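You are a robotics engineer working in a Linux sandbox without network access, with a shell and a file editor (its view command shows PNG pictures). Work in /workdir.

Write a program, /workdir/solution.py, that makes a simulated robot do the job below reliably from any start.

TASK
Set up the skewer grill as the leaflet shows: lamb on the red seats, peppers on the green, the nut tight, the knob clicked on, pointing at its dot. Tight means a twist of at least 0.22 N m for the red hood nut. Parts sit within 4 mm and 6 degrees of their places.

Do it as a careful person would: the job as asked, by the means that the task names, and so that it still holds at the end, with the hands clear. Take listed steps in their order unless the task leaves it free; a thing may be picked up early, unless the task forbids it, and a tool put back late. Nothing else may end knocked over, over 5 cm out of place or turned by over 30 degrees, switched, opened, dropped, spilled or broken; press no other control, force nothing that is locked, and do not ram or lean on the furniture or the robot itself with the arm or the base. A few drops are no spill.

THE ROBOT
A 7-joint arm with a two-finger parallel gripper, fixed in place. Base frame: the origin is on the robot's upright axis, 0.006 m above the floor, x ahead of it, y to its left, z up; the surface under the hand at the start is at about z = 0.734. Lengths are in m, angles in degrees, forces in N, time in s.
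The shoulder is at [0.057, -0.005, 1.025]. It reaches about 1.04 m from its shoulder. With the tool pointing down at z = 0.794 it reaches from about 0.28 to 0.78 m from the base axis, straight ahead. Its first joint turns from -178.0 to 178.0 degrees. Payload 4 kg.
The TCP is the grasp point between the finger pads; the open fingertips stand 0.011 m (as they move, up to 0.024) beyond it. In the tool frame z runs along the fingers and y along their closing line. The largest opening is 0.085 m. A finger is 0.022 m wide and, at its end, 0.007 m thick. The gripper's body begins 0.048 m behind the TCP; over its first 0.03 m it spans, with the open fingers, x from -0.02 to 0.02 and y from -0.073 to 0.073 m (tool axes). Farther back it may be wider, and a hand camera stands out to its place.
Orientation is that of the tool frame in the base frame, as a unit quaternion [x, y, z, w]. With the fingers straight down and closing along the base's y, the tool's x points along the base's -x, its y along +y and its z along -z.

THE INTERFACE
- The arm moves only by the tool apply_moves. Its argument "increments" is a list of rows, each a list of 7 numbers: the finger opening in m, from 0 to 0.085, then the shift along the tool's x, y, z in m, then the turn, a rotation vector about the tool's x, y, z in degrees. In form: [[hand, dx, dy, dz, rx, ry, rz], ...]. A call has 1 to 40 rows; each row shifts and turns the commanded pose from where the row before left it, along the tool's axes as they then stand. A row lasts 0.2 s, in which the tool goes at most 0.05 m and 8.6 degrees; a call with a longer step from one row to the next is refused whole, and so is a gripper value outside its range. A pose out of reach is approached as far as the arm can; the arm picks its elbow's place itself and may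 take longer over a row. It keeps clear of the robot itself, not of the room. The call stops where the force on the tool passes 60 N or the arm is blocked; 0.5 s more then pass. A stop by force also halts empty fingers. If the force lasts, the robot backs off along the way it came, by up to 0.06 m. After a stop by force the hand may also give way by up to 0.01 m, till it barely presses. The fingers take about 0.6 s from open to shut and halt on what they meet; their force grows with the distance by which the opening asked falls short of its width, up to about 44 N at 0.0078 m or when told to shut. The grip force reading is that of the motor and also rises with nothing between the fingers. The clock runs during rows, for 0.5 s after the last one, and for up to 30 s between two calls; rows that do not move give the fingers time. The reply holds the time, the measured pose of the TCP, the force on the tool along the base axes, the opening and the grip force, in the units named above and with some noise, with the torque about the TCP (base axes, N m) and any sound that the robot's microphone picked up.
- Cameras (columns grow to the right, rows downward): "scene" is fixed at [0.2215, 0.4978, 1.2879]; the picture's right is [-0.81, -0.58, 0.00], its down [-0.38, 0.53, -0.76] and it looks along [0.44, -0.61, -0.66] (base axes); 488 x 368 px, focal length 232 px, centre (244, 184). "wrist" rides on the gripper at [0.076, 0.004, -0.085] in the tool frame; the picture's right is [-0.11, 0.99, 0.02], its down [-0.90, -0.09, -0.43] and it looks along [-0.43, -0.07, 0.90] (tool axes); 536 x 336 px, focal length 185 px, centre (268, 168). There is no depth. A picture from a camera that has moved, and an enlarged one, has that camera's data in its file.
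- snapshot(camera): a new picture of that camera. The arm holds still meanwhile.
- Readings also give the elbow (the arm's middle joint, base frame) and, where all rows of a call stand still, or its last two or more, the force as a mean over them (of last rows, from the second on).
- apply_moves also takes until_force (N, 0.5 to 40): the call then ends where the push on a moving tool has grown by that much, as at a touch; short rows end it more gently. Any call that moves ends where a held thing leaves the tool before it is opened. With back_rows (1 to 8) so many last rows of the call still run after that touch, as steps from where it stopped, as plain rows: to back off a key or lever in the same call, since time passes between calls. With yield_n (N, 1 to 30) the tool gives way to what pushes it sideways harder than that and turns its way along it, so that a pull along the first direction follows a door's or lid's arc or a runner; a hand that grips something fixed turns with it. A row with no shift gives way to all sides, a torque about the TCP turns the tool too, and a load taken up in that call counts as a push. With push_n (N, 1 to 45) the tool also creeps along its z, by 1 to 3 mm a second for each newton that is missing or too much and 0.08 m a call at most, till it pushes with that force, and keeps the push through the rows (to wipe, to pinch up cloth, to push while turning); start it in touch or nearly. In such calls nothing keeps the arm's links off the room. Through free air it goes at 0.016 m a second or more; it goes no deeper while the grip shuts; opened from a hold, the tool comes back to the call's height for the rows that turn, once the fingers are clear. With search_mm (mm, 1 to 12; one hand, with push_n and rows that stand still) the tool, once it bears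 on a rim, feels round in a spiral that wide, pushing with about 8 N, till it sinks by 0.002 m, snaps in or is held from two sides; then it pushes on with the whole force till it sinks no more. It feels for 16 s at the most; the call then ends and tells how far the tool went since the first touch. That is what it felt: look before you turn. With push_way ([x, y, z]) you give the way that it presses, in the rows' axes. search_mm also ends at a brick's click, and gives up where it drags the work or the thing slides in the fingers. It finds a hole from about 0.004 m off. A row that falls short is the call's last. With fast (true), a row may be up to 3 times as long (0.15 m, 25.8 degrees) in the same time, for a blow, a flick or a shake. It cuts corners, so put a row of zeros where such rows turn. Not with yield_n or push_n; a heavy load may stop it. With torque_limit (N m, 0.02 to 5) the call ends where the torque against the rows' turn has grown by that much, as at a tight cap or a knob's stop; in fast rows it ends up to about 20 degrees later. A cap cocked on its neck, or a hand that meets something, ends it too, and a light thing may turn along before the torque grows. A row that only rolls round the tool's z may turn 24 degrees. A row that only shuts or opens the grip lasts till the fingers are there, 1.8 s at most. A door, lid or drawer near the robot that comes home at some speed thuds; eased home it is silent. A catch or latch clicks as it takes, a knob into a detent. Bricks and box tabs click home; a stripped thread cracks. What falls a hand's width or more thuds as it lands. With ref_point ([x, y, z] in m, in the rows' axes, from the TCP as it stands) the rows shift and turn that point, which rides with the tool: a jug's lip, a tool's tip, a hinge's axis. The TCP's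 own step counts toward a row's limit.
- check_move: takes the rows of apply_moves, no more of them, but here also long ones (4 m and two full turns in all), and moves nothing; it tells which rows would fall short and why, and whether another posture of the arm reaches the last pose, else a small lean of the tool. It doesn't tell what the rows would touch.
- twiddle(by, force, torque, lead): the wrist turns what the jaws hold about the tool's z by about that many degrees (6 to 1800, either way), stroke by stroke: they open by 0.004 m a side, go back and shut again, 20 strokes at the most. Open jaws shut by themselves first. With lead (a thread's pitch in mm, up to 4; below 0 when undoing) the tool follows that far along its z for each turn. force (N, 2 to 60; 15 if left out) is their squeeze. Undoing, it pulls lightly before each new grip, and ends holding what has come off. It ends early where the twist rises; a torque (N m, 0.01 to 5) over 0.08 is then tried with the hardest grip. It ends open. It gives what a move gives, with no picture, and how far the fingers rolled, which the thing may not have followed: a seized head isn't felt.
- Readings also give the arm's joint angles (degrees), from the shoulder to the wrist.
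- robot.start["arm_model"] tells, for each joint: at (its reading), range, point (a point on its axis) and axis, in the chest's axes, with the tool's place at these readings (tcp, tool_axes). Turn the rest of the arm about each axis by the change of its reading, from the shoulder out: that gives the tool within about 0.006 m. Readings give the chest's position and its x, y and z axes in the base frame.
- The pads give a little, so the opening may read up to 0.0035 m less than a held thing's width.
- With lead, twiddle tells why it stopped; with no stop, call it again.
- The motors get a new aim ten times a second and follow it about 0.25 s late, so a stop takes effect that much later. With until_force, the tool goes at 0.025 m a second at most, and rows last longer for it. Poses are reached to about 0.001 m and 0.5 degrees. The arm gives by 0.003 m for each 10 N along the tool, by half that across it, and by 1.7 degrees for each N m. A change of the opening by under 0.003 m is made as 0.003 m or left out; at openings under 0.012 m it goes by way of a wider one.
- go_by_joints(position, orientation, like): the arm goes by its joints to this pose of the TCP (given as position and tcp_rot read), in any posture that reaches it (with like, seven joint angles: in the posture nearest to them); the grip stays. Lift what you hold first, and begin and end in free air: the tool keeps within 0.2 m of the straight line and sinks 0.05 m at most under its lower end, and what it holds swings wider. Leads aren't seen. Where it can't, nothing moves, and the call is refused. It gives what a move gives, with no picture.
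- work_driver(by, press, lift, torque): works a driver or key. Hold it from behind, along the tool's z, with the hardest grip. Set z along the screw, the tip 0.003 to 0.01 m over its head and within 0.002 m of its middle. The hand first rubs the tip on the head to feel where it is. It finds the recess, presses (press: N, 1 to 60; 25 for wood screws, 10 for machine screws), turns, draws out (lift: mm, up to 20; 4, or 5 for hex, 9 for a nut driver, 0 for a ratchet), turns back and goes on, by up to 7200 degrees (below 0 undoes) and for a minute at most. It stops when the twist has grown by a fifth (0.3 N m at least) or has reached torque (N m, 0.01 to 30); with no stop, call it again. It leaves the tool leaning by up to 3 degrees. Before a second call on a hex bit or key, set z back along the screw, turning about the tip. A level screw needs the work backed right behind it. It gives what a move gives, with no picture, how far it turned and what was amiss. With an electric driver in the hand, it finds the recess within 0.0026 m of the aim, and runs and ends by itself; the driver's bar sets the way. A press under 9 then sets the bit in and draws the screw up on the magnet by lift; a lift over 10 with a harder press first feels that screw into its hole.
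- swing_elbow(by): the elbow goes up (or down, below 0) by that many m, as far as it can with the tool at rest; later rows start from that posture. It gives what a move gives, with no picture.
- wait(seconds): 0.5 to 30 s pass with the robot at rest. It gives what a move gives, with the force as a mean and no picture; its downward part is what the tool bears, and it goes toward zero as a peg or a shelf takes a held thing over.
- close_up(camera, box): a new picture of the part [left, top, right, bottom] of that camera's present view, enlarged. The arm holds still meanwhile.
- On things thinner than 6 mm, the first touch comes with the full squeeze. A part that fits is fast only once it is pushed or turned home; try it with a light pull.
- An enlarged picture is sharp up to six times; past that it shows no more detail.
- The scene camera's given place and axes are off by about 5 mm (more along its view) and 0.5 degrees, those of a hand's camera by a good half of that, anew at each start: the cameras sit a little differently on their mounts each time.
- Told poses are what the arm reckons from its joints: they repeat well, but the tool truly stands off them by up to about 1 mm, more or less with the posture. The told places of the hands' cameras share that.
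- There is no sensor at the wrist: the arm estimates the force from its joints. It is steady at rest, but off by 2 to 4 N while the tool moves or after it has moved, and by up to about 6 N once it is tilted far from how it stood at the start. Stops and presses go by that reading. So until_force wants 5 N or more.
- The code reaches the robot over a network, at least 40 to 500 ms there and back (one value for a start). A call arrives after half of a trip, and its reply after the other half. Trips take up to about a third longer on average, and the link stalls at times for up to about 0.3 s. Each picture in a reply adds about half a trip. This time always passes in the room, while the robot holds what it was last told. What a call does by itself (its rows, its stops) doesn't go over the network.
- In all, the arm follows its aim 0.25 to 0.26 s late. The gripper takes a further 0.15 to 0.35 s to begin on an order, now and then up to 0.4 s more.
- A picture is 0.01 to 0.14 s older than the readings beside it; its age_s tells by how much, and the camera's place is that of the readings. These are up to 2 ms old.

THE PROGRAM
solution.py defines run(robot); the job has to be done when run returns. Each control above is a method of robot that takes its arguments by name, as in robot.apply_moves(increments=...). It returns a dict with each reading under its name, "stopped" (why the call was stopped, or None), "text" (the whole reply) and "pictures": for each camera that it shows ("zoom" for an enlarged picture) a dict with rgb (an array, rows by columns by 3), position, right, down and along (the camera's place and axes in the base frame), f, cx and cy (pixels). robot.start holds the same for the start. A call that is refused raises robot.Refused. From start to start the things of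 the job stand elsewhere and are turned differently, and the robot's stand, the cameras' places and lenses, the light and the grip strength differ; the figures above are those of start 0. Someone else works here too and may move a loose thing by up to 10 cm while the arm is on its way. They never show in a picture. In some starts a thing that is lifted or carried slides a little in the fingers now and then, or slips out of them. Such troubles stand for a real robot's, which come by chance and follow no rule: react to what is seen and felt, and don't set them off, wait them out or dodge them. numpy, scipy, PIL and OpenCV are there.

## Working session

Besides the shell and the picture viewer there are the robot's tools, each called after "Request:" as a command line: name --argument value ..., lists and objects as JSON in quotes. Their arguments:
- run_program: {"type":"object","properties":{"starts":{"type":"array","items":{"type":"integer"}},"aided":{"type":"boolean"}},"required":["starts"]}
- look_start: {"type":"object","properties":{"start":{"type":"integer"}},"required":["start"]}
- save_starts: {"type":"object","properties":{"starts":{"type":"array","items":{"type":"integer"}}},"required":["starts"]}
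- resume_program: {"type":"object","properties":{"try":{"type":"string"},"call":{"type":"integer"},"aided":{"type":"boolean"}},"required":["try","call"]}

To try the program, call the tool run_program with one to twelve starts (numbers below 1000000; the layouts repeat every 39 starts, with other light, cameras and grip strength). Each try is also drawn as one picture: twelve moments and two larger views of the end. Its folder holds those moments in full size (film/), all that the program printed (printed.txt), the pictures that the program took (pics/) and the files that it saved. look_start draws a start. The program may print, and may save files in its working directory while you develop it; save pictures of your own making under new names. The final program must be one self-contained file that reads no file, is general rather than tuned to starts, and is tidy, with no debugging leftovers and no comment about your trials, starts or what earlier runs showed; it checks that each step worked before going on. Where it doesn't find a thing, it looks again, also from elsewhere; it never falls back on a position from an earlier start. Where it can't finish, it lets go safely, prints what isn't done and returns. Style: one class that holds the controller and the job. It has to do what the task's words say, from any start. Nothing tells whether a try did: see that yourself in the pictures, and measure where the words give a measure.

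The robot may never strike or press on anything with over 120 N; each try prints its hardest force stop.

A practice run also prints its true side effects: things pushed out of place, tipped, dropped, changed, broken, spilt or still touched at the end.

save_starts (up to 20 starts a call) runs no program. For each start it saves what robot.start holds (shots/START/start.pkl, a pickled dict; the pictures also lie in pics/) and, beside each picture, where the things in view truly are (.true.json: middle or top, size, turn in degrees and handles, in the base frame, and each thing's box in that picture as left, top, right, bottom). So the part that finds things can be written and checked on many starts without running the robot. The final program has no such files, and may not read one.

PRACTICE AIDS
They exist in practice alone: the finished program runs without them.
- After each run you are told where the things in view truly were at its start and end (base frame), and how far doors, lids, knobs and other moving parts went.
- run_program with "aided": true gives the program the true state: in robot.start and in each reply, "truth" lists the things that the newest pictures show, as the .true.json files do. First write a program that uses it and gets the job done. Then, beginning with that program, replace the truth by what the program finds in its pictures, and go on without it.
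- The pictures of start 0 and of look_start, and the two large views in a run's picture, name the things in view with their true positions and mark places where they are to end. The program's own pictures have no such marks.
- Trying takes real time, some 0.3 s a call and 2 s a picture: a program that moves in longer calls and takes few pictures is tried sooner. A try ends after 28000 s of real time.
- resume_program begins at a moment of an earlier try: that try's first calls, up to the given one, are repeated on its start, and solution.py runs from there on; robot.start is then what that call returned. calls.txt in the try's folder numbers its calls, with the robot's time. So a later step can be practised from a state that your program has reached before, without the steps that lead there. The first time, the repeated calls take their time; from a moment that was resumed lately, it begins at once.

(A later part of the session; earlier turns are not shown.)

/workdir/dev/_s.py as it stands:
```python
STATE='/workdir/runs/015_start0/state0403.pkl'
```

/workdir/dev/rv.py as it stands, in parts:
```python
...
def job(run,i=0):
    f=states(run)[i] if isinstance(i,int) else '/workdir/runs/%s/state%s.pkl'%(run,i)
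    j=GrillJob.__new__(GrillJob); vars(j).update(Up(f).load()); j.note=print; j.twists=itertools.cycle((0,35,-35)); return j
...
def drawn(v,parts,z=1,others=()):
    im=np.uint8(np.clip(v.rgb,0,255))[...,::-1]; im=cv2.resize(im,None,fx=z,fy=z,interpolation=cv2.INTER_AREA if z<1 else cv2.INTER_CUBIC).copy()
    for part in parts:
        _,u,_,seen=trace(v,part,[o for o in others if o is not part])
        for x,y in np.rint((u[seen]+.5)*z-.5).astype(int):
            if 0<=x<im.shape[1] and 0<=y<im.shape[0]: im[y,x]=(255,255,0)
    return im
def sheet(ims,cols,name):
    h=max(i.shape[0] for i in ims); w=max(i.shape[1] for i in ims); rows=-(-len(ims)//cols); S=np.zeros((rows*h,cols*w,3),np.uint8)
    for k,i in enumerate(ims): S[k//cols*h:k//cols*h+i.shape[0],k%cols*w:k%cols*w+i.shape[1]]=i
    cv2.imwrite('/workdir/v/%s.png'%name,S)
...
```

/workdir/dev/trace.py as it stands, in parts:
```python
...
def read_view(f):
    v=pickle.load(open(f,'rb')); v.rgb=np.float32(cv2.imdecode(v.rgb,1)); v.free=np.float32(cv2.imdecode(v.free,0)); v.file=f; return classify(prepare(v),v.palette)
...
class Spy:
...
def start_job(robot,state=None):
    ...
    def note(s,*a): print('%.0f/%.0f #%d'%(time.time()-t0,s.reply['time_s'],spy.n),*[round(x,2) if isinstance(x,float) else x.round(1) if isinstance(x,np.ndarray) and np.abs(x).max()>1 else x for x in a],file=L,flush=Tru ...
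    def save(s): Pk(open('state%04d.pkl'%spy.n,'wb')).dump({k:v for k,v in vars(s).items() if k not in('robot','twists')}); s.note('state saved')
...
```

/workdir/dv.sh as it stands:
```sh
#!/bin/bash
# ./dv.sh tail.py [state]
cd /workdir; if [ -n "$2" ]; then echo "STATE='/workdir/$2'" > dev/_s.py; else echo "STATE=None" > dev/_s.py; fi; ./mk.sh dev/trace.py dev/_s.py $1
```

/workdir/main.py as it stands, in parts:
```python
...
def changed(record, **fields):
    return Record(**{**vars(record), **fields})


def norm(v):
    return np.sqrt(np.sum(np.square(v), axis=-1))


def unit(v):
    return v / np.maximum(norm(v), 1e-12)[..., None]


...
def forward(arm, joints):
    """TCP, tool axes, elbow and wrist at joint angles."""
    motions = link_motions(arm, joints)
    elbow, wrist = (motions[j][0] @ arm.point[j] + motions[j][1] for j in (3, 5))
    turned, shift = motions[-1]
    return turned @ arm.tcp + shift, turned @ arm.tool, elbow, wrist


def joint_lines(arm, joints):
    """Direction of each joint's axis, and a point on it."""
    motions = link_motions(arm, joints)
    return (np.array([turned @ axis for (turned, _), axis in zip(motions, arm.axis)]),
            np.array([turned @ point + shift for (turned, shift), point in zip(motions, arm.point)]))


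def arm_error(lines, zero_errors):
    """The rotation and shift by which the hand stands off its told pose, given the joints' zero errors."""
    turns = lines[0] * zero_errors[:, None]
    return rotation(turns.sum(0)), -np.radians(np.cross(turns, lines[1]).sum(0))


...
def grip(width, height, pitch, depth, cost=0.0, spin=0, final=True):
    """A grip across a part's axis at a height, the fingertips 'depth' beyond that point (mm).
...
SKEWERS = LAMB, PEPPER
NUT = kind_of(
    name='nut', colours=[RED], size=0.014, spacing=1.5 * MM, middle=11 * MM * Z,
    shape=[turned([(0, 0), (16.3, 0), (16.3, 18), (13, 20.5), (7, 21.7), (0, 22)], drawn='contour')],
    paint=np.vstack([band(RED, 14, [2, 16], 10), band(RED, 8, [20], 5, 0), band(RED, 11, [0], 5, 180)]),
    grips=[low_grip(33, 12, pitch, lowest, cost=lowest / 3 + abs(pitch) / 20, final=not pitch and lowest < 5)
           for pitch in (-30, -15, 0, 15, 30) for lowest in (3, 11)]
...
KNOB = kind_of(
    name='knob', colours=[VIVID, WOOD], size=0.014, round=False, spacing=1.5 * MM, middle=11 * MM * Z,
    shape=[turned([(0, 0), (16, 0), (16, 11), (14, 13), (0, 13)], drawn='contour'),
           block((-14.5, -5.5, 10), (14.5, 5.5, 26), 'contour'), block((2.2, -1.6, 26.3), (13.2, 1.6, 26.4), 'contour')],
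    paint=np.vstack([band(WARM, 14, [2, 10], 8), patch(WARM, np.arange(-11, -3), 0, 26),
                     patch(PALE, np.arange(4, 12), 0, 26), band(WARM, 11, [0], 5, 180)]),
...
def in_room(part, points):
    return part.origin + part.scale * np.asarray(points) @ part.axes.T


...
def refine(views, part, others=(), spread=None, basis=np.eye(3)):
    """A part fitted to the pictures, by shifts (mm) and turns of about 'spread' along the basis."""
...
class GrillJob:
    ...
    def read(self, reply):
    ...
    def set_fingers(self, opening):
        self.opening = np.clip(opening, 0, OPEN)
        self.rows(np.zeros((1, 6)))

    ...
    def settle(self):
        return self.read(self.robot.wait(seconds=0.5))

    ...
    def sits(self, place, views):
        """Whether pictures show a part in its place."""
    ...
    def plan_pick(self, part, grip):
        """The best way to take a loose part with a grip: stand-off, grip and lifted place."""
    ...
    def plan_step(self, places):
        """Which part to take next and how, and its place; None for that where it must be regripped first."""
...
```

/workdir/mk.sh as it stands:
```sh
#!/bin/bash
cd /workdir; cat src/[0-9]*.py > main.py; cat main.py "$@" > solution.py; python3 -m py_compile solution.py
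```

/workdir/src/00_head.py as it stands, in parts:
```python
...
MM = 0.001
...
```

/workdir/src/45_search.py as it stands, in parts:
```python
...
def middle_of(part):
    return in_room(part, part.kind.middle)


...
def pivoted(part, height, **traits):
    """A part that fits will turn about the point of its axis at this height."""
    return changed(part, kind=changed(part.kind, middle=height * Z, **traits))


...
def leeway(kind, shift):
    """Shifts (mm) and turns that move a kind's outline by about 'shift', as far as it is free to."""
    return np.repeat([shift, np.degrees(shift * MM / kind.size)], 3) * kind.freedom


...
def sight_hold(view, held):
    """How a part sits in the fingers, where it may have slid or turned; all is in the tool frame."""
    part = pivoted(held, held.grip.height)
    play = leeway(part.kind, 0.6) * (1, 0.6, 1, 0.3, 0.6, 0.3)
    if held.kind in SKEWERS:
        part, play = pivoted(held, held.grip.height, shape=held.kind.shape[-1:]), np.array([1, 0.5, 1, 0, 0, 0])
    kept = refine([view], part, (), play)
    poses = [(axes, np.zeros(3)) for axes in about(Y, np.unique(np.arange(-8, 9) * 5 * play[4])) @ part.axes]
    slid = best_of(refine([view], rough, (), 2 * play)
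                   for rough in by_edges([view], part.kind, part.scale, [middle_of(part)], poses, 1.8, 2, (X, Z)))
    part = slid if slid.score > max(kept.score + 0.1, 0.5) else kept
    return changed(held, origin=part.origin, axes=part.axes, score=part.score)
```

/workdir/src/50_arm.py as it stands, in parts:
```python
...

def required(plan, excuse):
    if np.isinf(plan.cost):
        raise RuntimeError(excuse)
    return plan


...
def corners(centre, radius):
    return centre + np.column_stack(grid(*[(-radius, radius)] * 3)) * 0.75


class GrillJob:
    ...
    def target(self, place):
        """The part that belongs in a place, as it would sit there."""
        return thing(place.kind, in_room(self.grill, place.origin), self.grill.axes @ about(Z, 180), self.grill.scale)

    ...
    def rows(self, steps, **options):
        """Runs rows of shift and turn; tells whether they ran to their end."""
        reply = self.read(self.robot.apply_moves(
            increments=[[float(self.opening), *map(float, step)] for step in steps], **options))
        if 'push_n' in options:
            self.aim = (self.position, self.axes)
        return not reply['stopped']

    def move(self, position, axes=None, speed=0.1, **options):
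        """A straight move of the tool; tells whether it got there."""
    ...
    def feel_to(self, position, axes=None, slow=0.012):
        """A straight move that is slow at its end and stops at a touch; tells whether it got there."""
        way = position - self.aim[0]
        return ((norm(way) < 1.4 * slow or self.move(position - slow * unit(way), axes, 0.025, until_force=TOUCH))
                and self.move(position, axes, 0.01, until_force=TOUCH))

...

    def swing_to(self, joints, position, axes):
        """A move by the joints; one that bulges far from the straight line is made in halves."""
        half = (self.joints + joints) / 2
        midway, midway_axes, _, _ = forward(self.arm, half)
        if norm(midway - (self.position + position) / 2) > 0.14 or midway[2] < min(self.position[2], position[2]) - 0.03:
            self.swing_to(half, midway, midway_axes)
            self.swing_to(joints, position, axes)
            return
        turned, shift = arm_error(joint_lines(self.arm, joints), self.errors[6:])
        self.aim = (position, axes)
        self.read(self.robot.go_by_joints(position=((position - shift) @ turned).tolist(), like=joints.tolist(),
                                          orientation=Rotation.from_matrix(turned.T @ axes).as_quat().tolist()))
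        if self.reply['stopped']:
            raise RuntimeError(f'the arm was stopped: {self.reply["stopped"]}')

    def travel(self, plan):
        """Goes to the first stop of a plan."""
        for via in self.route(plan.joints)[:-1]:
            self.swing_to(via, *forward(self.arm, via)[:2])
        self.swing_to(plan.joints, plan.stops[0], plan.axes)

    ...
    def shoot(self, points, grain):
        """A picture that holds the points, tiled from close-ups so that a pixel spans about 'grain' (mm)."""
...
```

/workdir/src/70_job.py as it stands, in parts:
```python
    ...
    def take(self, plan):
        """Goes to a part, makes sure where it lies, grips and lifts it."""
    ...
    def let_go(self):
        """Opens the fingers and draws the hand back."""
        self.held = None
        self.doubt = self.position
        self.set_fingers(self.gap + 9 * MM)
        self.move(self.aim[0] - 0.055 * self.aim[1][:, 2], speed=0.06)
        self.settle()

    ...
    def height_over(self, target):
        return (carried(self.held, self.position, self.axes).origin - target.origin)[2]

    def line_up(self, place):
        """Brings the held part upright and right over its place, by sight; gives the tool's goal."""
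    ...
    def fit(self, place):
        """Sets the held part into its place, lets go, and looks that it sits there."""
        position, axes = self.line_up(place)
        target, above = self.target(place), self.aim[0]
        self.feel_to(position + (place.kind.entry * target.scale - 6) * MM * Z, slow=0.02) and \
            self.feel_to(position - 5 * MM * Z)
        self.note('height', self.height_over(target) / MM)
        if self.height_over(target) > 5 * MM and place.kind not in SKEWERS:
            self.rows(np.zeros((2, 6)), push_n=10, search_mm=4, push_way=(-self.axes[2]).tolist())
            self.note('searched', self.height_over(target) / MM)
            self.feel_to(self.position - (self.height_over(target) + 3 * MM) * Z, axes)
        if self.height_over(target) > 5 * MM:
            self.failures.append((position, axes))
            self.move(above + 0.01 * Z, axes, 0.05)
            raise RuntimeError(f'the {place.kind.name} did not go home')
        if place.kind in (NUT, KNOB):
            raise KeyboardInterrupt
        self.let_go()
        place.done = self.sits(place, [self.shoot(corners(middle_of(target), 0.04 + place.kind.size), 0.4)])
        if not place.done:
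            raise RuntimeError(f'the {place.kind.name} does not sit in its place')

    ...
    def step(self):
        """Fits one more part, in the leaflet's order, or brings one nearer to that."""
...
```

View /workdir/v/a.png

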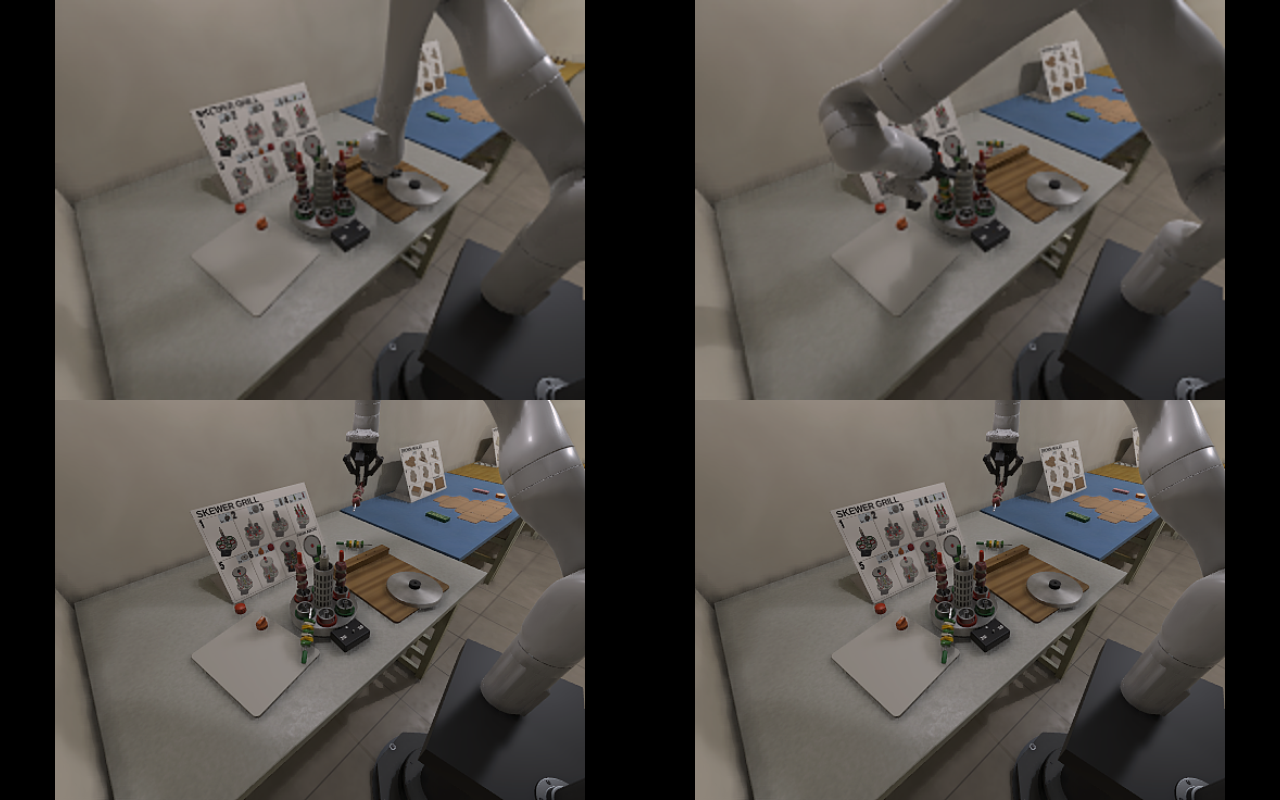

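```bash
cd /workdir && ls runs/016_start0/pics | tail -12; ls runs/016_start0/pics | wc -l; cat > /tmp/a.py <<'E'
exec(open('dev/rv.py').read())
j=job('016_start0',1)
v=read_view('runs/016_start0/view0414.pkl'); v=changed(v,eye=j.camera.eye,axes=j.camera.axes)
h0=changed(j.held,origin=j.held.origin-np.array([8.9,-.7,-14.8])*MM)
print(v.rgb.shape)
sheet([drawn(v,[j.held],1.3),drawn(v,[h0],1.3)],2,'a')
E
python3 /tmp/a.py
```

```text
447_zoom.json
447_zoom.png
451_zoom.json
451_zoom.png
458_zoom.json
458_zoom.png
461_scene.json
461_scene.png
8
(336, 536, 3)
```

View /workdir/v/a.png

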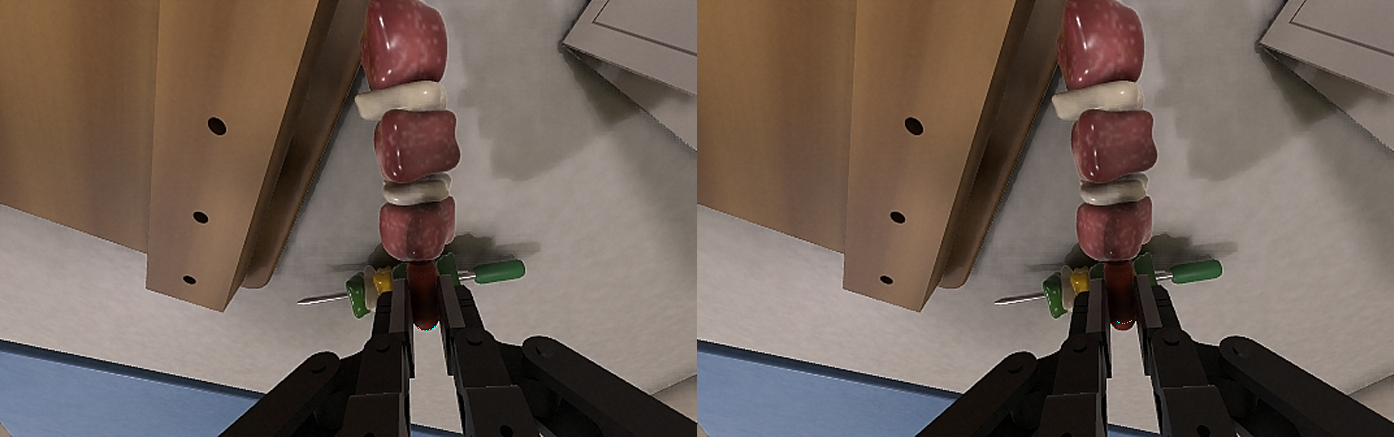

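```bash
cd /workdir && ls runs; for r in runs/01[0-3]*; do echo $r $(ls $r | grep state | head -2); done; cat src/40_fit.py; sed -n 1,128p src/20_pictures.py
```

```text
003_start20
004_start0
005_start0
006_start0
007_start0
007_start2
008_start11
008_start20
008_start21
008_start24
008_start25
008_start28
008_start3
008_start35
008_start37
008_start38
008_start6
008_start8
009_start0
009_start2
010_start0
010_start2
011_start0
011_start2
011_start21
012_start0
013_start0
014_start0
015_start0
016_start0
runs/010_start0 state0047.pkl state0061.pkl
runs/010_start2 state0053.pkl state0065.pkl
runs/011_start0 state0064.pkl state0093.pkl
runs/011_start2 state0070.pkl state0097.pkl
runs/011_start21 state0064.pkl state0091.pkl
runs/012_start0 state0155.pkl state0172.pkl
runs/013_start0 state0155.pkl state0185.pkl

# ---------------------------------------------------------------- fitting shapes to pictures

def thing(kind, origin, axes, scale):
    return Record(kind=kind, origin=origin, axes=axes, scale=scale, score=0.0)


def in_room(part, points):
    return part.origin + part.scale * np.asarray(points) @ part.axes.T


def in_part(part, points):
    return (points - part.origin) @ part.axes / part.scale


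def unhidden(view, points, others):
    """Whether points are behind none of the other things."""
    seen = np.ones(len(points), bool)
    for other in others:
        local, eye = in_part(other, points), in_part(other, view.eye)
        for piece in other.kind.shape:
            seen &= ~hidden_by(piece, local, eye, -2 * MM)
    return seen


def trace(view, part, others=()):
    """A part's outline in a view: its points, their pixels and normals, and which are in sight."""
    points, tangents = outline(part.kind.shape, in_part(part, view.eye), part.kind.spacing)
    pixels, ahead = (project(view, in_room(part, p))[0] for p in (points, points + 1e-5 * tangents))
    seen = (sample(view.free, pixels) > 0.9) & unhidden(view, in_room(part, points), others)
    return points, pixels, unit(ahead - pixels)[:, ::-1] * [1, -1], seen


def doubled(normals):
    return np.stack([normals[..., 0] ** 2 - normals[..., 1] ** 2, 2 * normals[..., 0] * normals[..., 1]], -1)


def pixels_per_metre(view, point):
    return view.f / max(project(view, point)[1], 0.06)


def nearest_edges(view, pixels, normals, reach):
    """Along each normal, the offset (pixels) to the likeliest edge within reach, and its weight."""
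    offsets = np.arange(-np.ceil(reach) - 1, np.ceil(reach) + 1.1, 0.5)
    field = sample(view.edges, pixels[:, None] + offsets[:, None] * normals[:, None])
    slope = np.sqrt(np.maximum(dot(field, doubled(normals)[:, None]) - 0.6 * norm(field), 0) / 0.4)
    left, here, right = slope[:, :-2], slope[:, 1:-1], slope[:, 2:]
    merit = ((here > left) & (here >= right)) * here / (here + 3) * np.exp(-(offsets[1:-1] / reach) ** 2)
    best = np.arange(len(pixels)), merit.argmax(1)
    fine = 0.25 * (right - left)[best] / np.maximum((2 * here - left - right)[best], 1e-6)
    return offsets[1:-1][best[1]] + np.clip(fine, -0.5, 0.5), (merit[best] > 0) * here[best] ** 2 / (here[best] ** 2 + 3)


def edge_targets(views, part, reach, others):
    """For each view: outline points, normals, where along them the edges lie, and the tolerance."""
    targets = []
    for view in views:
        points, pixels, normals, seen = trace(view, part, others)
        points, pixels, normals = points[seen], pixels[seen], normals[seen]
        span = np.clip(reach * pixels_per_metre(view, part.origin), 1.5, 25)
        offsets, weights = nearest_edges(view, pixels, normals, span)
        targets.append(Record(view=view, points=points, normals=normals, weights=weights, span=span,
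                              places=dot(pixels, normals) + offsets))
    return targets


def solve(targets, locate, spread, value):
    """Robust least squares for values, each about 'spread' from zero, that put outlines on edges."""
    def misses(trial):
        return np.concatenate([(dot(locate(trial, t.view, t.points), t.normals) - t.places) * 3 / t.span
                               for t in targets] + [trial / spread])

    trust = np.concatenate([t.weights for t in targets])
    miss = misses(value)
    slopes = np.array([(misses(value + step) - miss) / step.sum() for step in np.diag(spread * 1e-4)]).T
    change = np.zeros(len(value))
    for _ in range(5):
        now = miss + slopes @ change
        weights = np.ones(len(miss))
        weights[:len(trust)] = trust / (1 + (now[:len(trust)] / 1.5) ** 2) ** 2
        weighted = slopes.T * weights
        change -= np.linalg.solve(weighted @ slopes, weighted @ now)
    return value + change


def edge_score(views, part, others=()):
    """The share of a part's outline that lies on edges; much of it out of sight counts against it."""
    total = count = 0
    for view in views:
        _, pixels, normals, seen = trace(view, part, others)
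        span = max(0.7 * MM * pixels_per_metre(view, part.origin), 1.0)
        offsets, weights = nearest_edges(view, pixels[seen], normals[seen], 1.5 * span)
        total += np.sum(weights * np.exp(-0.5 * (offsets / span) ** 2))
        count += seen.sum() + 0.03 * len(seen)
    return total / max(count, 1)


# ---------------------------------------------------------------- pictures

def project(view, points):
    """Pixel (column, row) and depth of points."""
    local = (points - view.eye) @ view.axes
    depth = np.maximum(local[..., 2], 0.005)
    return view.middle + view.f * local[..., :2] / depth[..., None], depth


def rays(view, pixels):
    slopes = (np.asarray(pixels, float) - view.middle) / view.f
    return unit(np.concatenate([slopes, np.ones_like(slopes[..., :1])], -1) @ view.axes.T)


def on_level(view, pixels, height):
    """Where the rays of pixels meet a level plane."""
    way = rays(view, pixels)
    return view.eye + way * ((height - view.eye[2]) / np.minimum(way[..., 2], -0.05))[..., None]


def corrected(view, errors):
    """A view whose camera is set right for the errors: its own shift (mm) and turn, and the joints' zeros."""
    turned, shift = arm_error(view.lines, errors[6:])
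    return changed(view, eye=turned @ (view.told_eye + view.told_axes @ errors[:3] * MM) + shift,
                   axes=turned @ view.told_axes @ rotation(errors[3:6]))


def view_of(picture, lines):
    return Record(rgb=np.float32(picture['rgb']), f=picture['f'], lines=lines,
                  middle=np.array([picture['cx'], picture['cy']]) - 0.5, told_eye=np.array(picture['position']),
                  told_axes=np.array([picture[key] for key in ('right', 'down', 'along')]).T)


def outside_balls(view, centres, radii):
    """Mask of the pixels that no ball covers."""
    mask = np.pad(np.ones(np.subtract(view.rgb.shape[:2], 2), np.float32), 1)
    ways = centres - view.eye
    rims = centres[:, None] + (direction(np.arange(0, 360, 30)) @ transposed(frame(ways))) * radii[:, None, None]
    pixels, depth = project(view, rims)
    for polygon in pixels[depth.min(1) > 0.01]:
        cv2.fillConvexPoly(mask, np.round(polygon).astype(np.int32), 0)
    return mask


def joined(tiles, axis):
    """Tiles put side by side, their exposures matched at the seams."""
    gains = [1.0]
    for a, b in itertools.pairwise(tiles):
        gains.append(gains[-1] * np.median((np.take(a, [-2, -1], axis).mean((axis, 2)) + 1)
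                                           / (np.take(b, [0, 1], axis).mean((axis, 2)) + 1)))
    return np.concatenate([tile * np.float32(gain / max(gains)) for tile, gain in zip(tiles, gains)], axis)


def sample(image, pixels):
    """Values of an image between its pixels; zero outside."""
    flat = pixels.reshape(-1, 2).astype(np.float32)
    padded = np.pad(flat, ((0, 256 - len(flat) % 256), (0, 0))).reshape(-1, 256, 2)
    values = cv2.remap(image, padded, None, cv2.INTER_LINEAR).reshape((-1,) + image.shape[2:])
    return values[:len(flat)].reshape(pixels.shape[:-1] + image.shape[2:])


def edge_field(image, blur):
    """Edges as vectors: twice their normal's angle, and their squared slope against the noise."""
    smooth = cv2.GaussianBlur(image, (0, 0), blur)
    dx, dy = (cv2.Scharr(smooth, cv2.CV_32F, *order, scale=1 / 32) for order in ((1, 0), (0, 1)))
    field = np.dstack([np.sum(dx * dx - dy * dy, -1), np.sum(2 * dx * dy, -1)])
    return field / np.float32(9 * np.percentile(norm(field[::4, ::4]), 35) + (0.004 / blur) ** 2)


def prepare(view):
    view.tones = np.sqrt(np.float32(view.rgb) / 255 + np.float32(0.03))
    view.edges = edge_field(view.tones, 0.9)
    view.fields = {}
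    return view


def soft_edges(view, blur):
    """Edge directions at a blur (pixels), of about unit length wherever an edge is distinct."""
    level = max(round(2 * np.log2(blur)), 0)
    if level not in view.fields:
        blur = 2 ** (level / 2)
        field = edge_field(view.tones, max(0.9, blur / 2))
        power = norm(field)
        field = field / (power + 1 + 0.3 * cv2.blur(power, (int(5 * blur) | 1,) * 2))[..., None]
        view.fields[level] = cv2.GaussianBlur(field, (0, 0), blur * 0.6) * view.free[..., None]
    return view.fields[level]



def ramp(value, zero, one):
    return np.clip((value - zero) / (one - zero), 0, 1)


def hue_and_chroma(rgb):
    red, green, blue = np.moveaxis(rgb / rgb.sum(-1, keepdims=True), -1, 0)
    a, b = red - (green + blue) / 2, (green - blue) * 0.866
    return np.degrees(np.arctan2(b, a)), np.hypot(a, b)


def palette_of(view, table_points):
    """The colour cast, taken from the grey table, and the colour of the wooden board."""
    pixels = project(view, table_points)[0]
    rgb = sample(cv2.blur(view.rgb, (3, 3)), pixels)[sample(view.free, pixels) > 0.9] + 3
    rgb = rgb[rgb.max(1) <= max(250, np.percentile(rgb.max(1), 50))]
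    white = np.median(rgb / rgb.mean(1, keepdims=True), 0)
    hue, chroma = hue_and_chroma(rgb / white)
    wooden = (chroma > 0.1) & (hue > 0) & (hue < 55)
    return Record(white=white, wood_hue=np.median(np.append(hue[wooden], 28)),
                  wood_chroma=np.median(np.append(chroma[wooden], 0.18)))


def classify(view, palette):
    """How well each pixel fits each of the colours GREEN to DARK, from 0 to 1."""
    rgb = (cv2.GaussianBlur(view.rgb, (0, 0), 0.8) + 3) / palette.white
    hue, chroma = hue_and_chroma(rgb)
    light = rgb.mean(-1) / np.percentile(rgb.mean(-1), 70)
    tinted, from_wood = ramp(chroma, 0.05, 0.12), hue - palette.wood_hue
    vivid = ramp(chroma - palette.wood_chroma, 0.03, 0.11) * ramp(np.abs(hue - 15), 55, 45)
    green = tinted * ramp(np.abs(hue - 120), 55, 40)
    red = np.maximum(tinted * ramp(from_wood, -6, -13) * ramp(hue, -55, -40), vivid * ramp(hue, 32, 24))
    view.colours = cv2.GaussianBlur(np.float32(np.dstack([
        green, red, np.maximum(green, red), vivid * ramp(hue, 25, 33), vivid,
        ramp(chroma, 0.08, 0.22) * ramp(np.abs(hue - 20), 45, 30),
        tinted * (1 - vivid) * ramp(np.abs(from_wood), 13, 7),
        ramp(chroma, 0.2, 0.06) * ramp(light, 0.2, 0.4), ramp(light, 0.8, 0.3)])), (0, 0), 0.8)
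    return view
```

```bash
cd /workdir && python3 - <<'E'
import re
def sub(f,a,b):
    s=open(f).read(); assert s.count(a)==1,(f,a,s.count(a)); open(f,'w').write(s.replace(a,b))
sub('src/45_search.py',"""    play = leeway(part.kind, 0.6) * (1, 0.6, 1, 0.3, 0.6, 0.3)
    if held.kind in SKEWERS:
        part, play = pivoted(held, held.grip.height, shape=held.kind.shape[-1:]), np.array([1, 0.5, 1, 0, 0, 0])
""","""    play, plane = leeway(part.kind, 0.6) * (1, 0.6, 1, 0.3, 0.6, 0.3), (X, Z)
    if held.kind in SKEWERS:  # only the handle's end shows, which tells nothing along the line of sight
        part, play = pivoted(held, held.grip.height, shape=held.kind.shape[-1:]), np.array([1, 0.5, 1, 0, 0, 0])
        plane = 0.6 * unit(np.cross(Y, in_room(held, 0.15 * Z) - view.eye)), 0.05 * Y
""")
sub('src/45_search.py',"poses, 1.8, 2, (X, Z)))","poses, 1.8, 2, plane))")
s=open('src/50_arm.py').read()
a=s.index("    def swing_to("); b=s.index("    def travel(")
s=s[:a]+'''    def swing_to(self, joints, position, axes):
        """A move by the joints; it is made in halves where it bulges far from the straight line or is refused."""
        half = (self.joints + joints) / 2
        midway, midway_axes, _, _ = forward(self.arm, half)
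        turned, shift = arm_error(joint_lines(self.arm, joints), self.errors[6:])
        if norm(midway - (self.position + position) / 2) < 0.14 and midway[2] > min(self.position[2], position[2]) - 0.03:
            try:
                reply = self.robot.go_by_joints(position=((position - shift) @ turned).tolist(), like=joints.tolist(),
                                                orientation=Rotation.from_matrix(turned.T @ axes).as_quat().tolist())
            except self.robot.Refused:
                if np.abs(joints - self.joints).max() < 12:
                    return ensure(self.move(position, axes), 'the arm was stopped')
            else:
                self.aim = (position, axes)
                return ensure(not self.read(reply)['stopped'], 'the arm was stopped')
        self.swing_to(half, midway, midway_axes)
        return self.swing_to(joints, position, axes)

'''+s[b:]
s=s.replace('''def required(plan, excuse):
    if np.isinf(plan.cost):
        raise RuntimeError(excuse)
    return plan
''','''def ensure(condition, complaint):
    if not condition:
        raise RuntimeError(complaint)


def required(plan, complaint):
    ensure(np.isfinite(plan.cost), complaint)
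    return plan
''')
open('src/50_arm.py','w').write(s)
sub('src/70_job.py',"""        if place.kind in (NUT, KNOB):
            raise KeyboardInterrupt
""","")
E
cat > dev/ed.py <<'E'
def sub(f,a,b):
    f='/workdir/src/'+[x for x in __import__('os').listdir('/workdir/src') if x.startswith(f)][0] if f[0].isdigit() else f
    s=open(f).read(); assert s.count(a)==1,(f,a,s.count(a)); open(f,'w').write(s.replace(a,b))
def between(f,a,b,new):
    f='/workdir/src/'+[x for x in __import__('os').listdir('/workdir/src') if x.startswith(f)][0] if f[0].isdigit() else f
    s=open(f).read(); i=s.index(a); j=s.index(b,i) if b else len(s); open(f,'w').write(s[:i]+new+s[j:])
E
cat > dev/t_end.py <<'E'

def run(robot):
    j,L=start_job(robot,STATE)
    def tr(*names):
        j.note([{k:v for k,v in t.items() if k not in('box','boxes','size')} for t in j.robot.snapshot(camera='scene')['truth'] if any(n in t['name'] for n in names)])
    try:
        j.places=[p for p in j.places if p.kind not in SKEWERS]
        j.save(); j.step(); tr('grill hood'); j.save()
        for kind in (KNOB,NUT):
            place=[p for p in j.places if p.kind is kind]
            plan=j.plan_step(place); place=place[0]
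            j.note('PLAN', plan.part.kind.name, plan.part.origin, plan.cost, plan.place and plan.place.origin, plan.hold.axes[:, 2], plan.joints)
            j.take(plan)
            position,axes=j.line_up(place); target=j.target(place); j.save()
            j.feel_to(position-10*MM*Z,slow=.03); j.note('height',j.height_over(target)/MM); tr(kind.name)
            if kind is KNOB:
                j.rows(np.zeros((3,6)),push_n=40,search_mm=3,push_way=(-j.axes[2]).tolist())
                j.note('height',j.height_over(target)/MM); tr(kind.name)
            else:
                for i in range(4):
                    r=j.robot.twiddle(by=1800,force=15,torque=.35,lead=1.25); j.note(r['text']); tr('nut')
                    if 'twist' in r['text']: break
                j.held=None; j.read(r); j.aim=(j.position,j.axes)
            j.let_go()
            place.done = j.sits(place, [j.shoot(corners(middle_of(target), 0.04 + place.kind.size), 0.4)]); j.save()
    except BaseException: traceback.print_exc(file=L); j.save()
    L.close()
E
./dv.sh dev/t_end.py runs/013_start0/state0276.pkl
```

```text
(no output)
```

Request:
resume_program --try "013_start0" --call 276 --aided true

```text
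start 0: the program ran to its end; ended at 635 s after 105 calls; force stops 0; side effects: none; picture: runs/017_start0/film.png
truly, at the start (base frame, m): skewer grill middle [0.521, 0.03, 0.852], turned -107.0 degrees; drip cup middle [0.497, 0.352, 0.759], turned 123.0 degrees; drip cup middle [0.457, 0.277, 0.756], turned -84.0 degrees; drip cup middle [0.51, 0.171, 0.759], turned 109.0 degrees; drip cup middle [0.638, 0.31, 0.759], turned -11.0 degrees; drip cup middle [0.572, 0.265, 0.759], turned -74.0 degrees; drip cup middle [0.571, 0.164, 0.759], turned 69.0 degrees; lamb skewer middle [0.622, -0.175, 0.822], turned -106.0 degrees; pepper skewer middle [0.584, -0.312, 0.822], turned -133.0 degrees; lamb skewer middle [0.589, -0.209, 0.822], turned -110.0 degrees; pepper skewer middle [0.499, -0.303, 0.762], turned 7.0 degrees; lamb skewer middle [0.655, -0.293, 0.75], turned 20.0 degrees; pepper skewer middle [0.682, -0.395, 0.751], turned -77.0 degrees; heater guard middle [0.809, 0.316, 0.801], turned -164.0 degrees; grill hood middle [0.362, -0.246, 0.76], turned 12.0 degrees; red hood nut middle [0.764, 0.164, 0.745], turned 103.0 degrees
truly, at the end (base frame, m): skewer grill middle [0.522, 0.03, 0.852], turned -108.0 degrees; drip cup middle [0.503, 0.072, 0.791], turned -130.0 degrees; drip cup middle [0.484, 0.009, 0.791], turned 172.0 degrees; drip cup middle [0.528, -0.041, 0.791], turned 139.0 degrees; drip cup middle [0.569, 0.086, 0.791], turned -26.0 degrees; drip cup middle [0.613, 0.036, 0.791], turned 75.0 degrees; lamb skewer middle [0.622, -0.175, 0.822], turned -106.0 degrees; pepper skewer middle [0.584, -0.312, 0.822], turned -133.0 degrees; lamb skewer middle [0.589, -0.209, 0.822], turned -110.0 degrees; pepper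 skewer middle [0.499, -0.303, 0.762], turned 7.0 degrees; pepper skewer middle [0.682, -0.395, 0.751], turned -77.0 degrees; heater guard middle [0.548, 0.023, 0.843], turned -148.0 degrees; grill hood middle [0.548, 0.023, 0.944], turned 49.0 degrees; red hood nut middle [0.548, 0.022, 0.978], turned -153.0 degrees; orange timer knob middle [0.422, 0.062, 0.779], turned -108.0 degrees; skewer grill leaflet middle [0.85, -0.066, 0.866], turned -102.0 degrees
```

```bash
cd /workdir && ./lg 017_start0 | grep -v -e '^chest' -e '^elbow' -e '^tcp_rot' | cut -c1-600; grep -A14 push_n runs/017_start0/texts.txt | grep -v -e '^chest' -e '^elbow' -e '^tcp_rot' | cut -c1-300
```

```text
== 017_start0
#276 PLAN hood [0.363 -0.245 0.743] -10.5 [0. 0. 0.188] [-0. 0. -1.] [-39.1 26.9 0. 113.4 0.2 39.9 -0.3]
#282 pregrasp 0.67 0.76 [0.27 -0.056 0.492]
#292 hold 0.76 [0.143 -0.542 -0.375] [0.029 0.083 0.]
#300 hold 0.79 [-0.025 0.026 -0.006] [-0.021 0.05 0.]
 call 306 apply_moves {'stopped': 'touch'} F [1.4, -1.3, -1.6]
#306 height 0.71
#313 sits hood 0.77 [-0.088 0.689 0.806] 0.04 -0.0
 call 314 snapshot {'taken': ''} F None
#314 [{'name': 'grill hood', 'centre': [0.547, 0.022, 0.944], 'yaw': 50.0, 'tilt': 0, 'foot_top_z': [0.929, 0.96]}]
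#314 PLAN knob [0.655 0.178 0.743] -1.91 [0.127 0. 0.03] [-0.276 0. -0.961] [26.1 54. 0. 59.9 16.2 69.3 71.8]
#321 pregrasp 0.72 0.71 [-0.193 -0.029 0.514]
#328 hold 0.81 [-0.438 -0.898 0.179] [0.56 0.108 -0.059]
#333 hold 0.79 [-0.17 -0.088 0.544] [-0.135 -0.134 -0.366]
#334 grill 0.48 289 [-0.331 -0.778 -0.]
 call 337 apply_moves {'stopped': 'touch'} F [1.4, -0.9, 0.2]
#337 height 1.95
 call 338 snapshot {'taken': ''} F None
#338 [{'name': 'orange timer knob', 'centre': [0.421, 0.061, 0.78], 'yaw': -107.0, 'tilt': 1, 'foot_top_z': [0.767, 0.794]}]
 call 339 apply_moves {'stopped': 'stopped in row 3: it sank and bears again, or is held from two sides; the commanded pose is now the measured one', 'the tool went since the first touch': [-0.0005, 0.0004, -0.0013], 'heard': 'snap'} F [2.2, -2.0, 2.7]
#339 height 0.52
 call 340 snapshot {'taken': ''} F None
#340 [{'name': 'orange timer knob', 'centre': [0.421, 0.061, 0.779], 'yaw': -108.0, 'tilt': 0, 'foot_top_z': [0.766, 0.792]}]
#344 sits knob 0.75 [0.043 0.024 0.479] 0.16 -1.31
#344 PLAN nut [0.764 0.165 0.733] 3.2 None [0.259 0. -0.966] [9.7 55.9 0. 59.9 -8.1 51. 27.1]
#352 pregrasp 0.8 0.82 [-0.032 0.031 -0.017]
#359 hold 0.71 [-0.303 -0.649 -0.042] [-0.189 0.558 -0.054]
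#364 hold 0.76 [-0.063 -0.058 0.152] [-0.077 0.612 -0.024]
#365 grill 0.71 335 [-0.188 0.31 0.]
 call 368 apply_moves {'stopped': 'touch'} F [-0.6, 0.0, 1.1]
#368 height -1.73
 call 369 snapshot {'taken': ''} F None
#369 [{'name': 'red hood nut', 'centre': [0.547, 0.022, 0.98], 'yaw': 119.0, 'tilt': 0, 'foot_top_z': [0.969, 0.991]}]
 call 370 twiddle {'fingers rolled': 451.0, 'strokes': 8} F [2.0, -1.4, -0.2]
#370 time_s: 593.4
position: [0.5447, 0.0198, 0.9996]
force: [2.0, -1.4, -0.2]
mean force: [1.64, -1.37, -0.27]
torque: [0.13, 0.08, 0.04]
finger_gap: 0.0513
finger_force: 0.1
joint angles: [44.6, 50.3, 97.3, 93.8, -62.6, 94.5, -175.6]
fingers rolled: 451.0
strokes: 8
 call 371 snapshot {'taken': ''} F None
#371 [{'name': 'red hood nut', 'centre': [0.548, 0.022, 0.978], 'yaw': -5.0, 'tilt': 0, 'foot_top_z': [0.967, 0.99]}]
 call 372 twiddle {'stopped': 'the grip shut on nothing', 'fingers rolled': 160.0, 'strokes': 2} F [1.3, -2.0, -0.6]
#372 time_s: 626.4
position: [0.5407, 0.0102, 1.0134]
force: [1.3, -2.0, -0.6]
mean force: [1.32, -2.49, 0.17]
torque: [0.13, -0.02, 0.13]
finger_gap: 0.0
finger_force: 35.4
joint angles: [24.6, 21.4, 42.9, 93.2, -29.4, 66.0, -2.5]
fingers rolled: 160.0
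strokes: 2
stopped: the grip shut on nothing
 call 373 snapshot {'taken': ''} F None
#373 [{'name': 'red hood nut', 'centre': [0.548, 0.022, 0.978], 'yaw': -153.0, 'tilt': 0, 'foot_top_z': [0.966, 0.989]}]
 call 374 twiddle {'stopped': 'the jaws are shut, and hold nothing', 'fingers rolled': 0.0, 'strokes': 0} F [1.4, -2.0, -0.6]
#374 time_s: 628.7
position: [0.5407, 0.0102, 1.0134]
force: [1.4, -2.0, -0.6]
mean force: [1.43, -1.98, -0.7]
torque: [0.12, -0.01, 0.12]
finger_gap: 0.0
finger_force: 35.3
joint angles: [24.6, 21.4, 42.9, 93.2, -29.4, 66.0, -2.5]
fingers rolled: 0.0
strokes: 0
stopped: the jaws are shut, and hold nothing
 call 375 snapshot {'taken': ''} F None
#375 [{'name': 'red hood nut', 'centre': [0.548, 0.022, 0.978], 'yaw': -153.0, 'tilt': 0, 'foot_top_z': [0.966, 0.989]}]
 call 376 twiddle {'stopped': 'the jaws are shut, and hold nothing', 'fingers rolled': 0.0, 'strokes': 0} F [1.4, -1.9, -0.6]
#376 time_s: 631.0
position: [0.5407, 0.0102, 1.0134]
force: [1.4, -1.9, -0.6]
mean force: [1.41, -1.94, -0.66]
torque: [0.11, -0.01, 0.13]
finger_gap: 0.0
finger_force: 35.4
joint angles: [24.6, 21.4, 42.9, 93.2, -29.4, 66.0, -2.5]
fingers rolled: 0.0
strokes: 0
stopped: the jaws are shut, and hold nothing
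 call 377 snapshot {'taken': ''} F None
#377 [{'name': 'red hood nut', 'centre': [0.548, 0.022, 0.978], 'yaw': -153.0, 'tilt': 0, 'foot_top_z': [0.966, 0.989]}]
#381 sits nut 0.84 [1.1 -0.5 -2.] 1.21 -0.02
# 339 apply_moves {'increments': (3, [0.0, 0.0, 0.0, 0.0, 0.0, 0.0, 0.0]), 'push_n': 40, 'search_mm': 3, 'push_way': [0.2777503167886051, -0.008280528871619832, 0.9606176108969875]} 
 time_s: 492.2
position: [0.415, 0.0627, 0.8067]
force: [2.2, -2.0, 2.7]
mean force: [-0.07, -2.26, 10.16]
torque: [0.18, 0.42, 0.1]
finger_gap: 0.0125
finger_force: 43.6
joint angles: [4.1, 28.1, -18.6, 134.9, 76.8, 19.4, 69.0]
joints allow a turn about the tool's z of: [360.0, -110.0]
the tool went since the first touch: [-0.0005, 0.0004, -0.0013]
```

View /workdir/runs/017_start0/film.png

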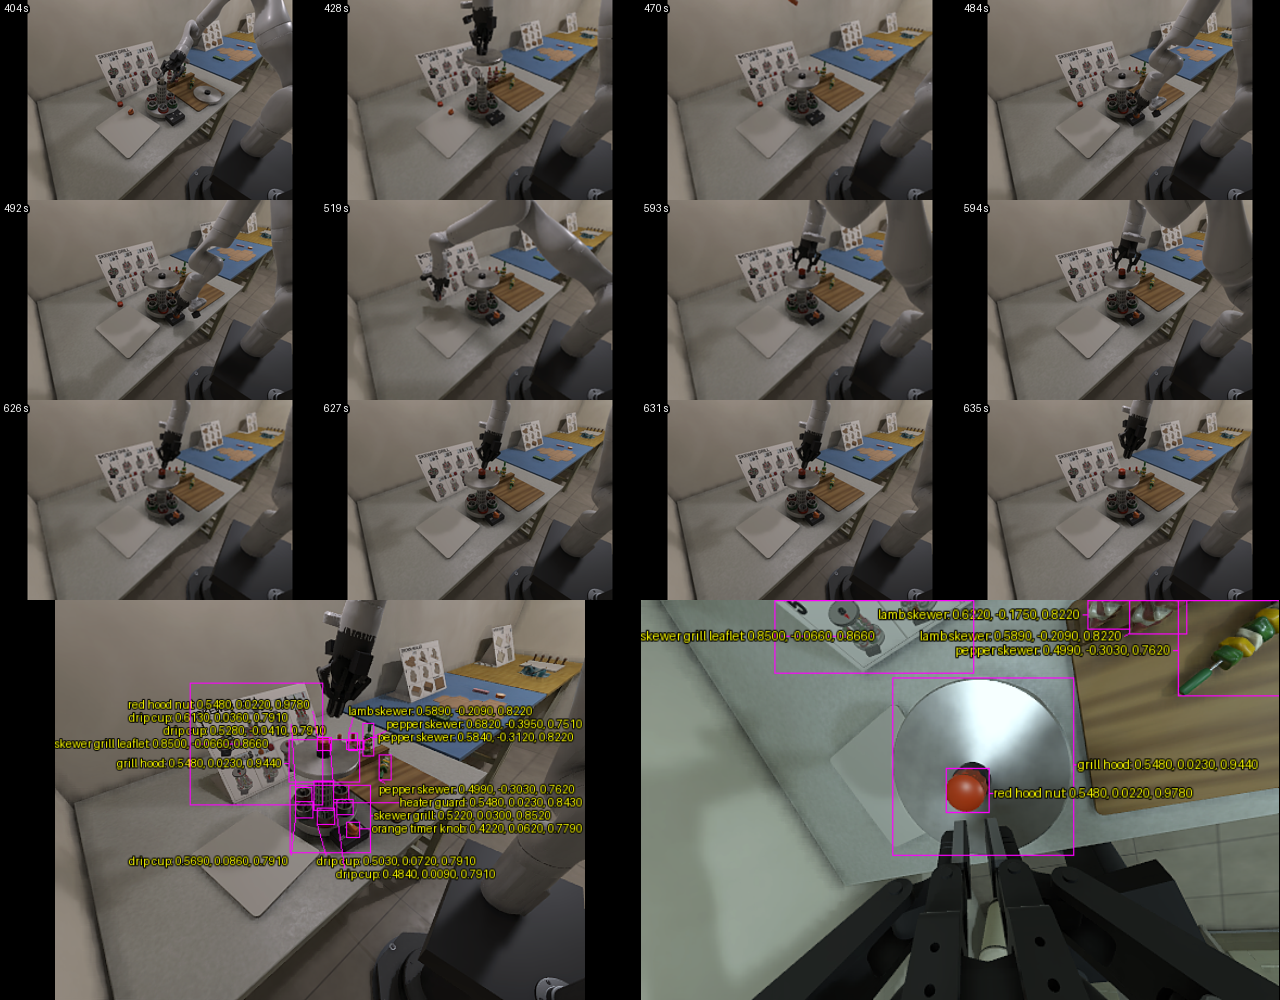

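```bash
cd /workdir && ls runs/017_start0 | grep state; cat > dev/t_nut.py <<'E'

def run(robot):
    j,L=start_job(robot,STATE)
    def tr(*names):
        j.note([{k:v for k,v in t.items() if k not in('box','boxes','size')} for t in j.robot.snapshot(camera='scene')['truth'] if any(n in t['name'] for n in names)])
    try:
        place=[p for p in j.places if p.kind is NUT][0]; target=j.target(place)
        j.feel_to(j.aim[0]-16*MM*Z,slow=.03); j.note('height',j.height_over(target)/MM); tr('nut')
        j.let_go(); j.robot.wait(seconds=5); tr('nut')
        view=j.shoot(corners(middle_of(target), 0.05), 0.3)
        seen=refine([view],target,(),(1,1,.01,0,0,0)); j.note(seen.score,(seen.origin-target.origin)/MM)
        plan=j.plan_pick(target,[g for g in NUT.grips if g.final][0]); j.note(plan.cost,plan.joints)
        j.travel(plan); j.set_fingers(.045); j.feel_to(plan.stops[1]-2*MM*Z)
        for i in range(5):
            r=j.robot.twiddle(by=1800,force=15,torque=.35,lead=1.25); j.note(r['text']); tr('nut')
            if r['stopped']: break
        j.read(r); j.aim=(j.position,j.axes); j.save()
        j.set_fingers(0); j.settle(); j.note(j.reply['text'])
        for i in range(3):
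            j.rows([[0,0,0,0,0,.3]]*20,torque_limit=.3); j.note(j.reply['text']); tr('nut')
            if j.reply['stopped']: break
        j.let_go()
        place.done = j.sits(place, [j.shoot(corners(middle_of(target), 0.04 + place.kind.size), 0.4)]); j.save()
    except BaseException: traceback.print_exc(file=L); j.save()
    L.close()
E
./dv.sh dev/t_nut.py runs/017_start0/state0366.pkl; sed -n 362,368p runs/017_start0/calls.txt
```

```text
state0276.pkl
state0314.pkl
state0336.pkl
state0344.pkl
state0367.pkl
state0381.pkl
362 525.5 s go_by_joints
363 526.6 s wait
364 526.8 s close_up
365 527.2 s close_up
366 529.5 s apply_moves
367 530.6 s wait
368 532.4 s apply_moves
```

```bash
cd /workdir && ./dv.sh dev/t_nut.py runs/017_start0/state0367.pkl
```

```text
(no output)
```

Request:
resume_program --try "017_start0" --call 367 --aided true

```text
start 0: the program ran to its end; ended at 780 s after 29 calls; force stops 0; side effects: none; picture: runs/018_start0/film.png
truly, at the start (base frame, m): skewer grill middle [0.521, 0.03, 0.852], turned -107.0 degrees; drip cup middle [0.497, 0.352, 0.759], turned 123.0 degrees; drip cup middle [0.457, 0.277, 0.756], turned -84.0 degrees; drip cup middle [0.51, 0.171, 0.759], turned 109.0 degrees; drip cup middle [0.638, 0.31, 0.759], turned -11.0 degrees; drip cup middle [0.572, 0.265, 0.759], turned -74.0 degrees; drip cup middle [0.571, 0.164, 0.759], turned 69.0 degrees; lamb skewer middle [0.622, -0.175, 0.822], turned -106.0 degrees; pepper skewer middle [0.584, -0.312, 0.822], turned -133.0 degrees; lamb skewer middle [0.589, -0.209, 0.822], turned -110.0 degrees; pepper skewer middle [0.499, -0.303, 0.762], turned 7.0 degrees; lamb skewer middle [0.655, -0.293, 0.75], turned 20.0 degrees; pepper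 skewer middle [0.682, -0.395, 0.751], turned -77.0 degrees; heater guard middle [0.809, 0.316, 0.801], turned -164.0 degrees; grill hood middle [0.362, -0.246, 0.76], turned 12.0 degrees; red hood nut middle [0.764, 0.164, 0.745], turned 103.0 degrees
truly, at the end (base frame, m): skewer grill middle [0.521, 0.029, 0.852], turned -107.0 degrees; drip cup middle [0.501, 0.069, 0.791], turned -128.0 degrees; drip cup middle [0.483, 0.006, 0.791], turned 171.0 degrees; drip cup middle [0.528, -0.042, 0.791], turned 138.0 degrees; drip cup middle [0.567, 0.084, 0.791], turned -23.0 degrees; drip cup middle [0.611, 0.036, 0.791], turned 77.0 degrees; lamb skewer middle [0.622, -0.175, 0.822], turned -106.0 degrees; pepper skewer middle [0.584, -0.312, 0.822], turned -133.0 degrees; lamb skewer middle [0.589, -0.209, 0.822], turned -110.0 degrees; pepper skewer middle [0.499, -0.303, 0.762], turned 7.0 degrees; pepper skewer middle [0.682, -0.395, 0.751], turned -77.0 degrees; heater guard middle [0.547, 0.022, 0.843], turned -146.0 degrees; grill hood middle [0.546, 0.021, 0.944], turned 49.0 degrees; red hood nut middle [0.547, 0.021, 0.971], turned 170.0 degrees; orange timer knob middle [0.421, 0.06, 0.779], turned -107.0 degrees; skewer grill leaflet middle [0.85, -0.066, 0.866], turned -102.0 degrees
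```

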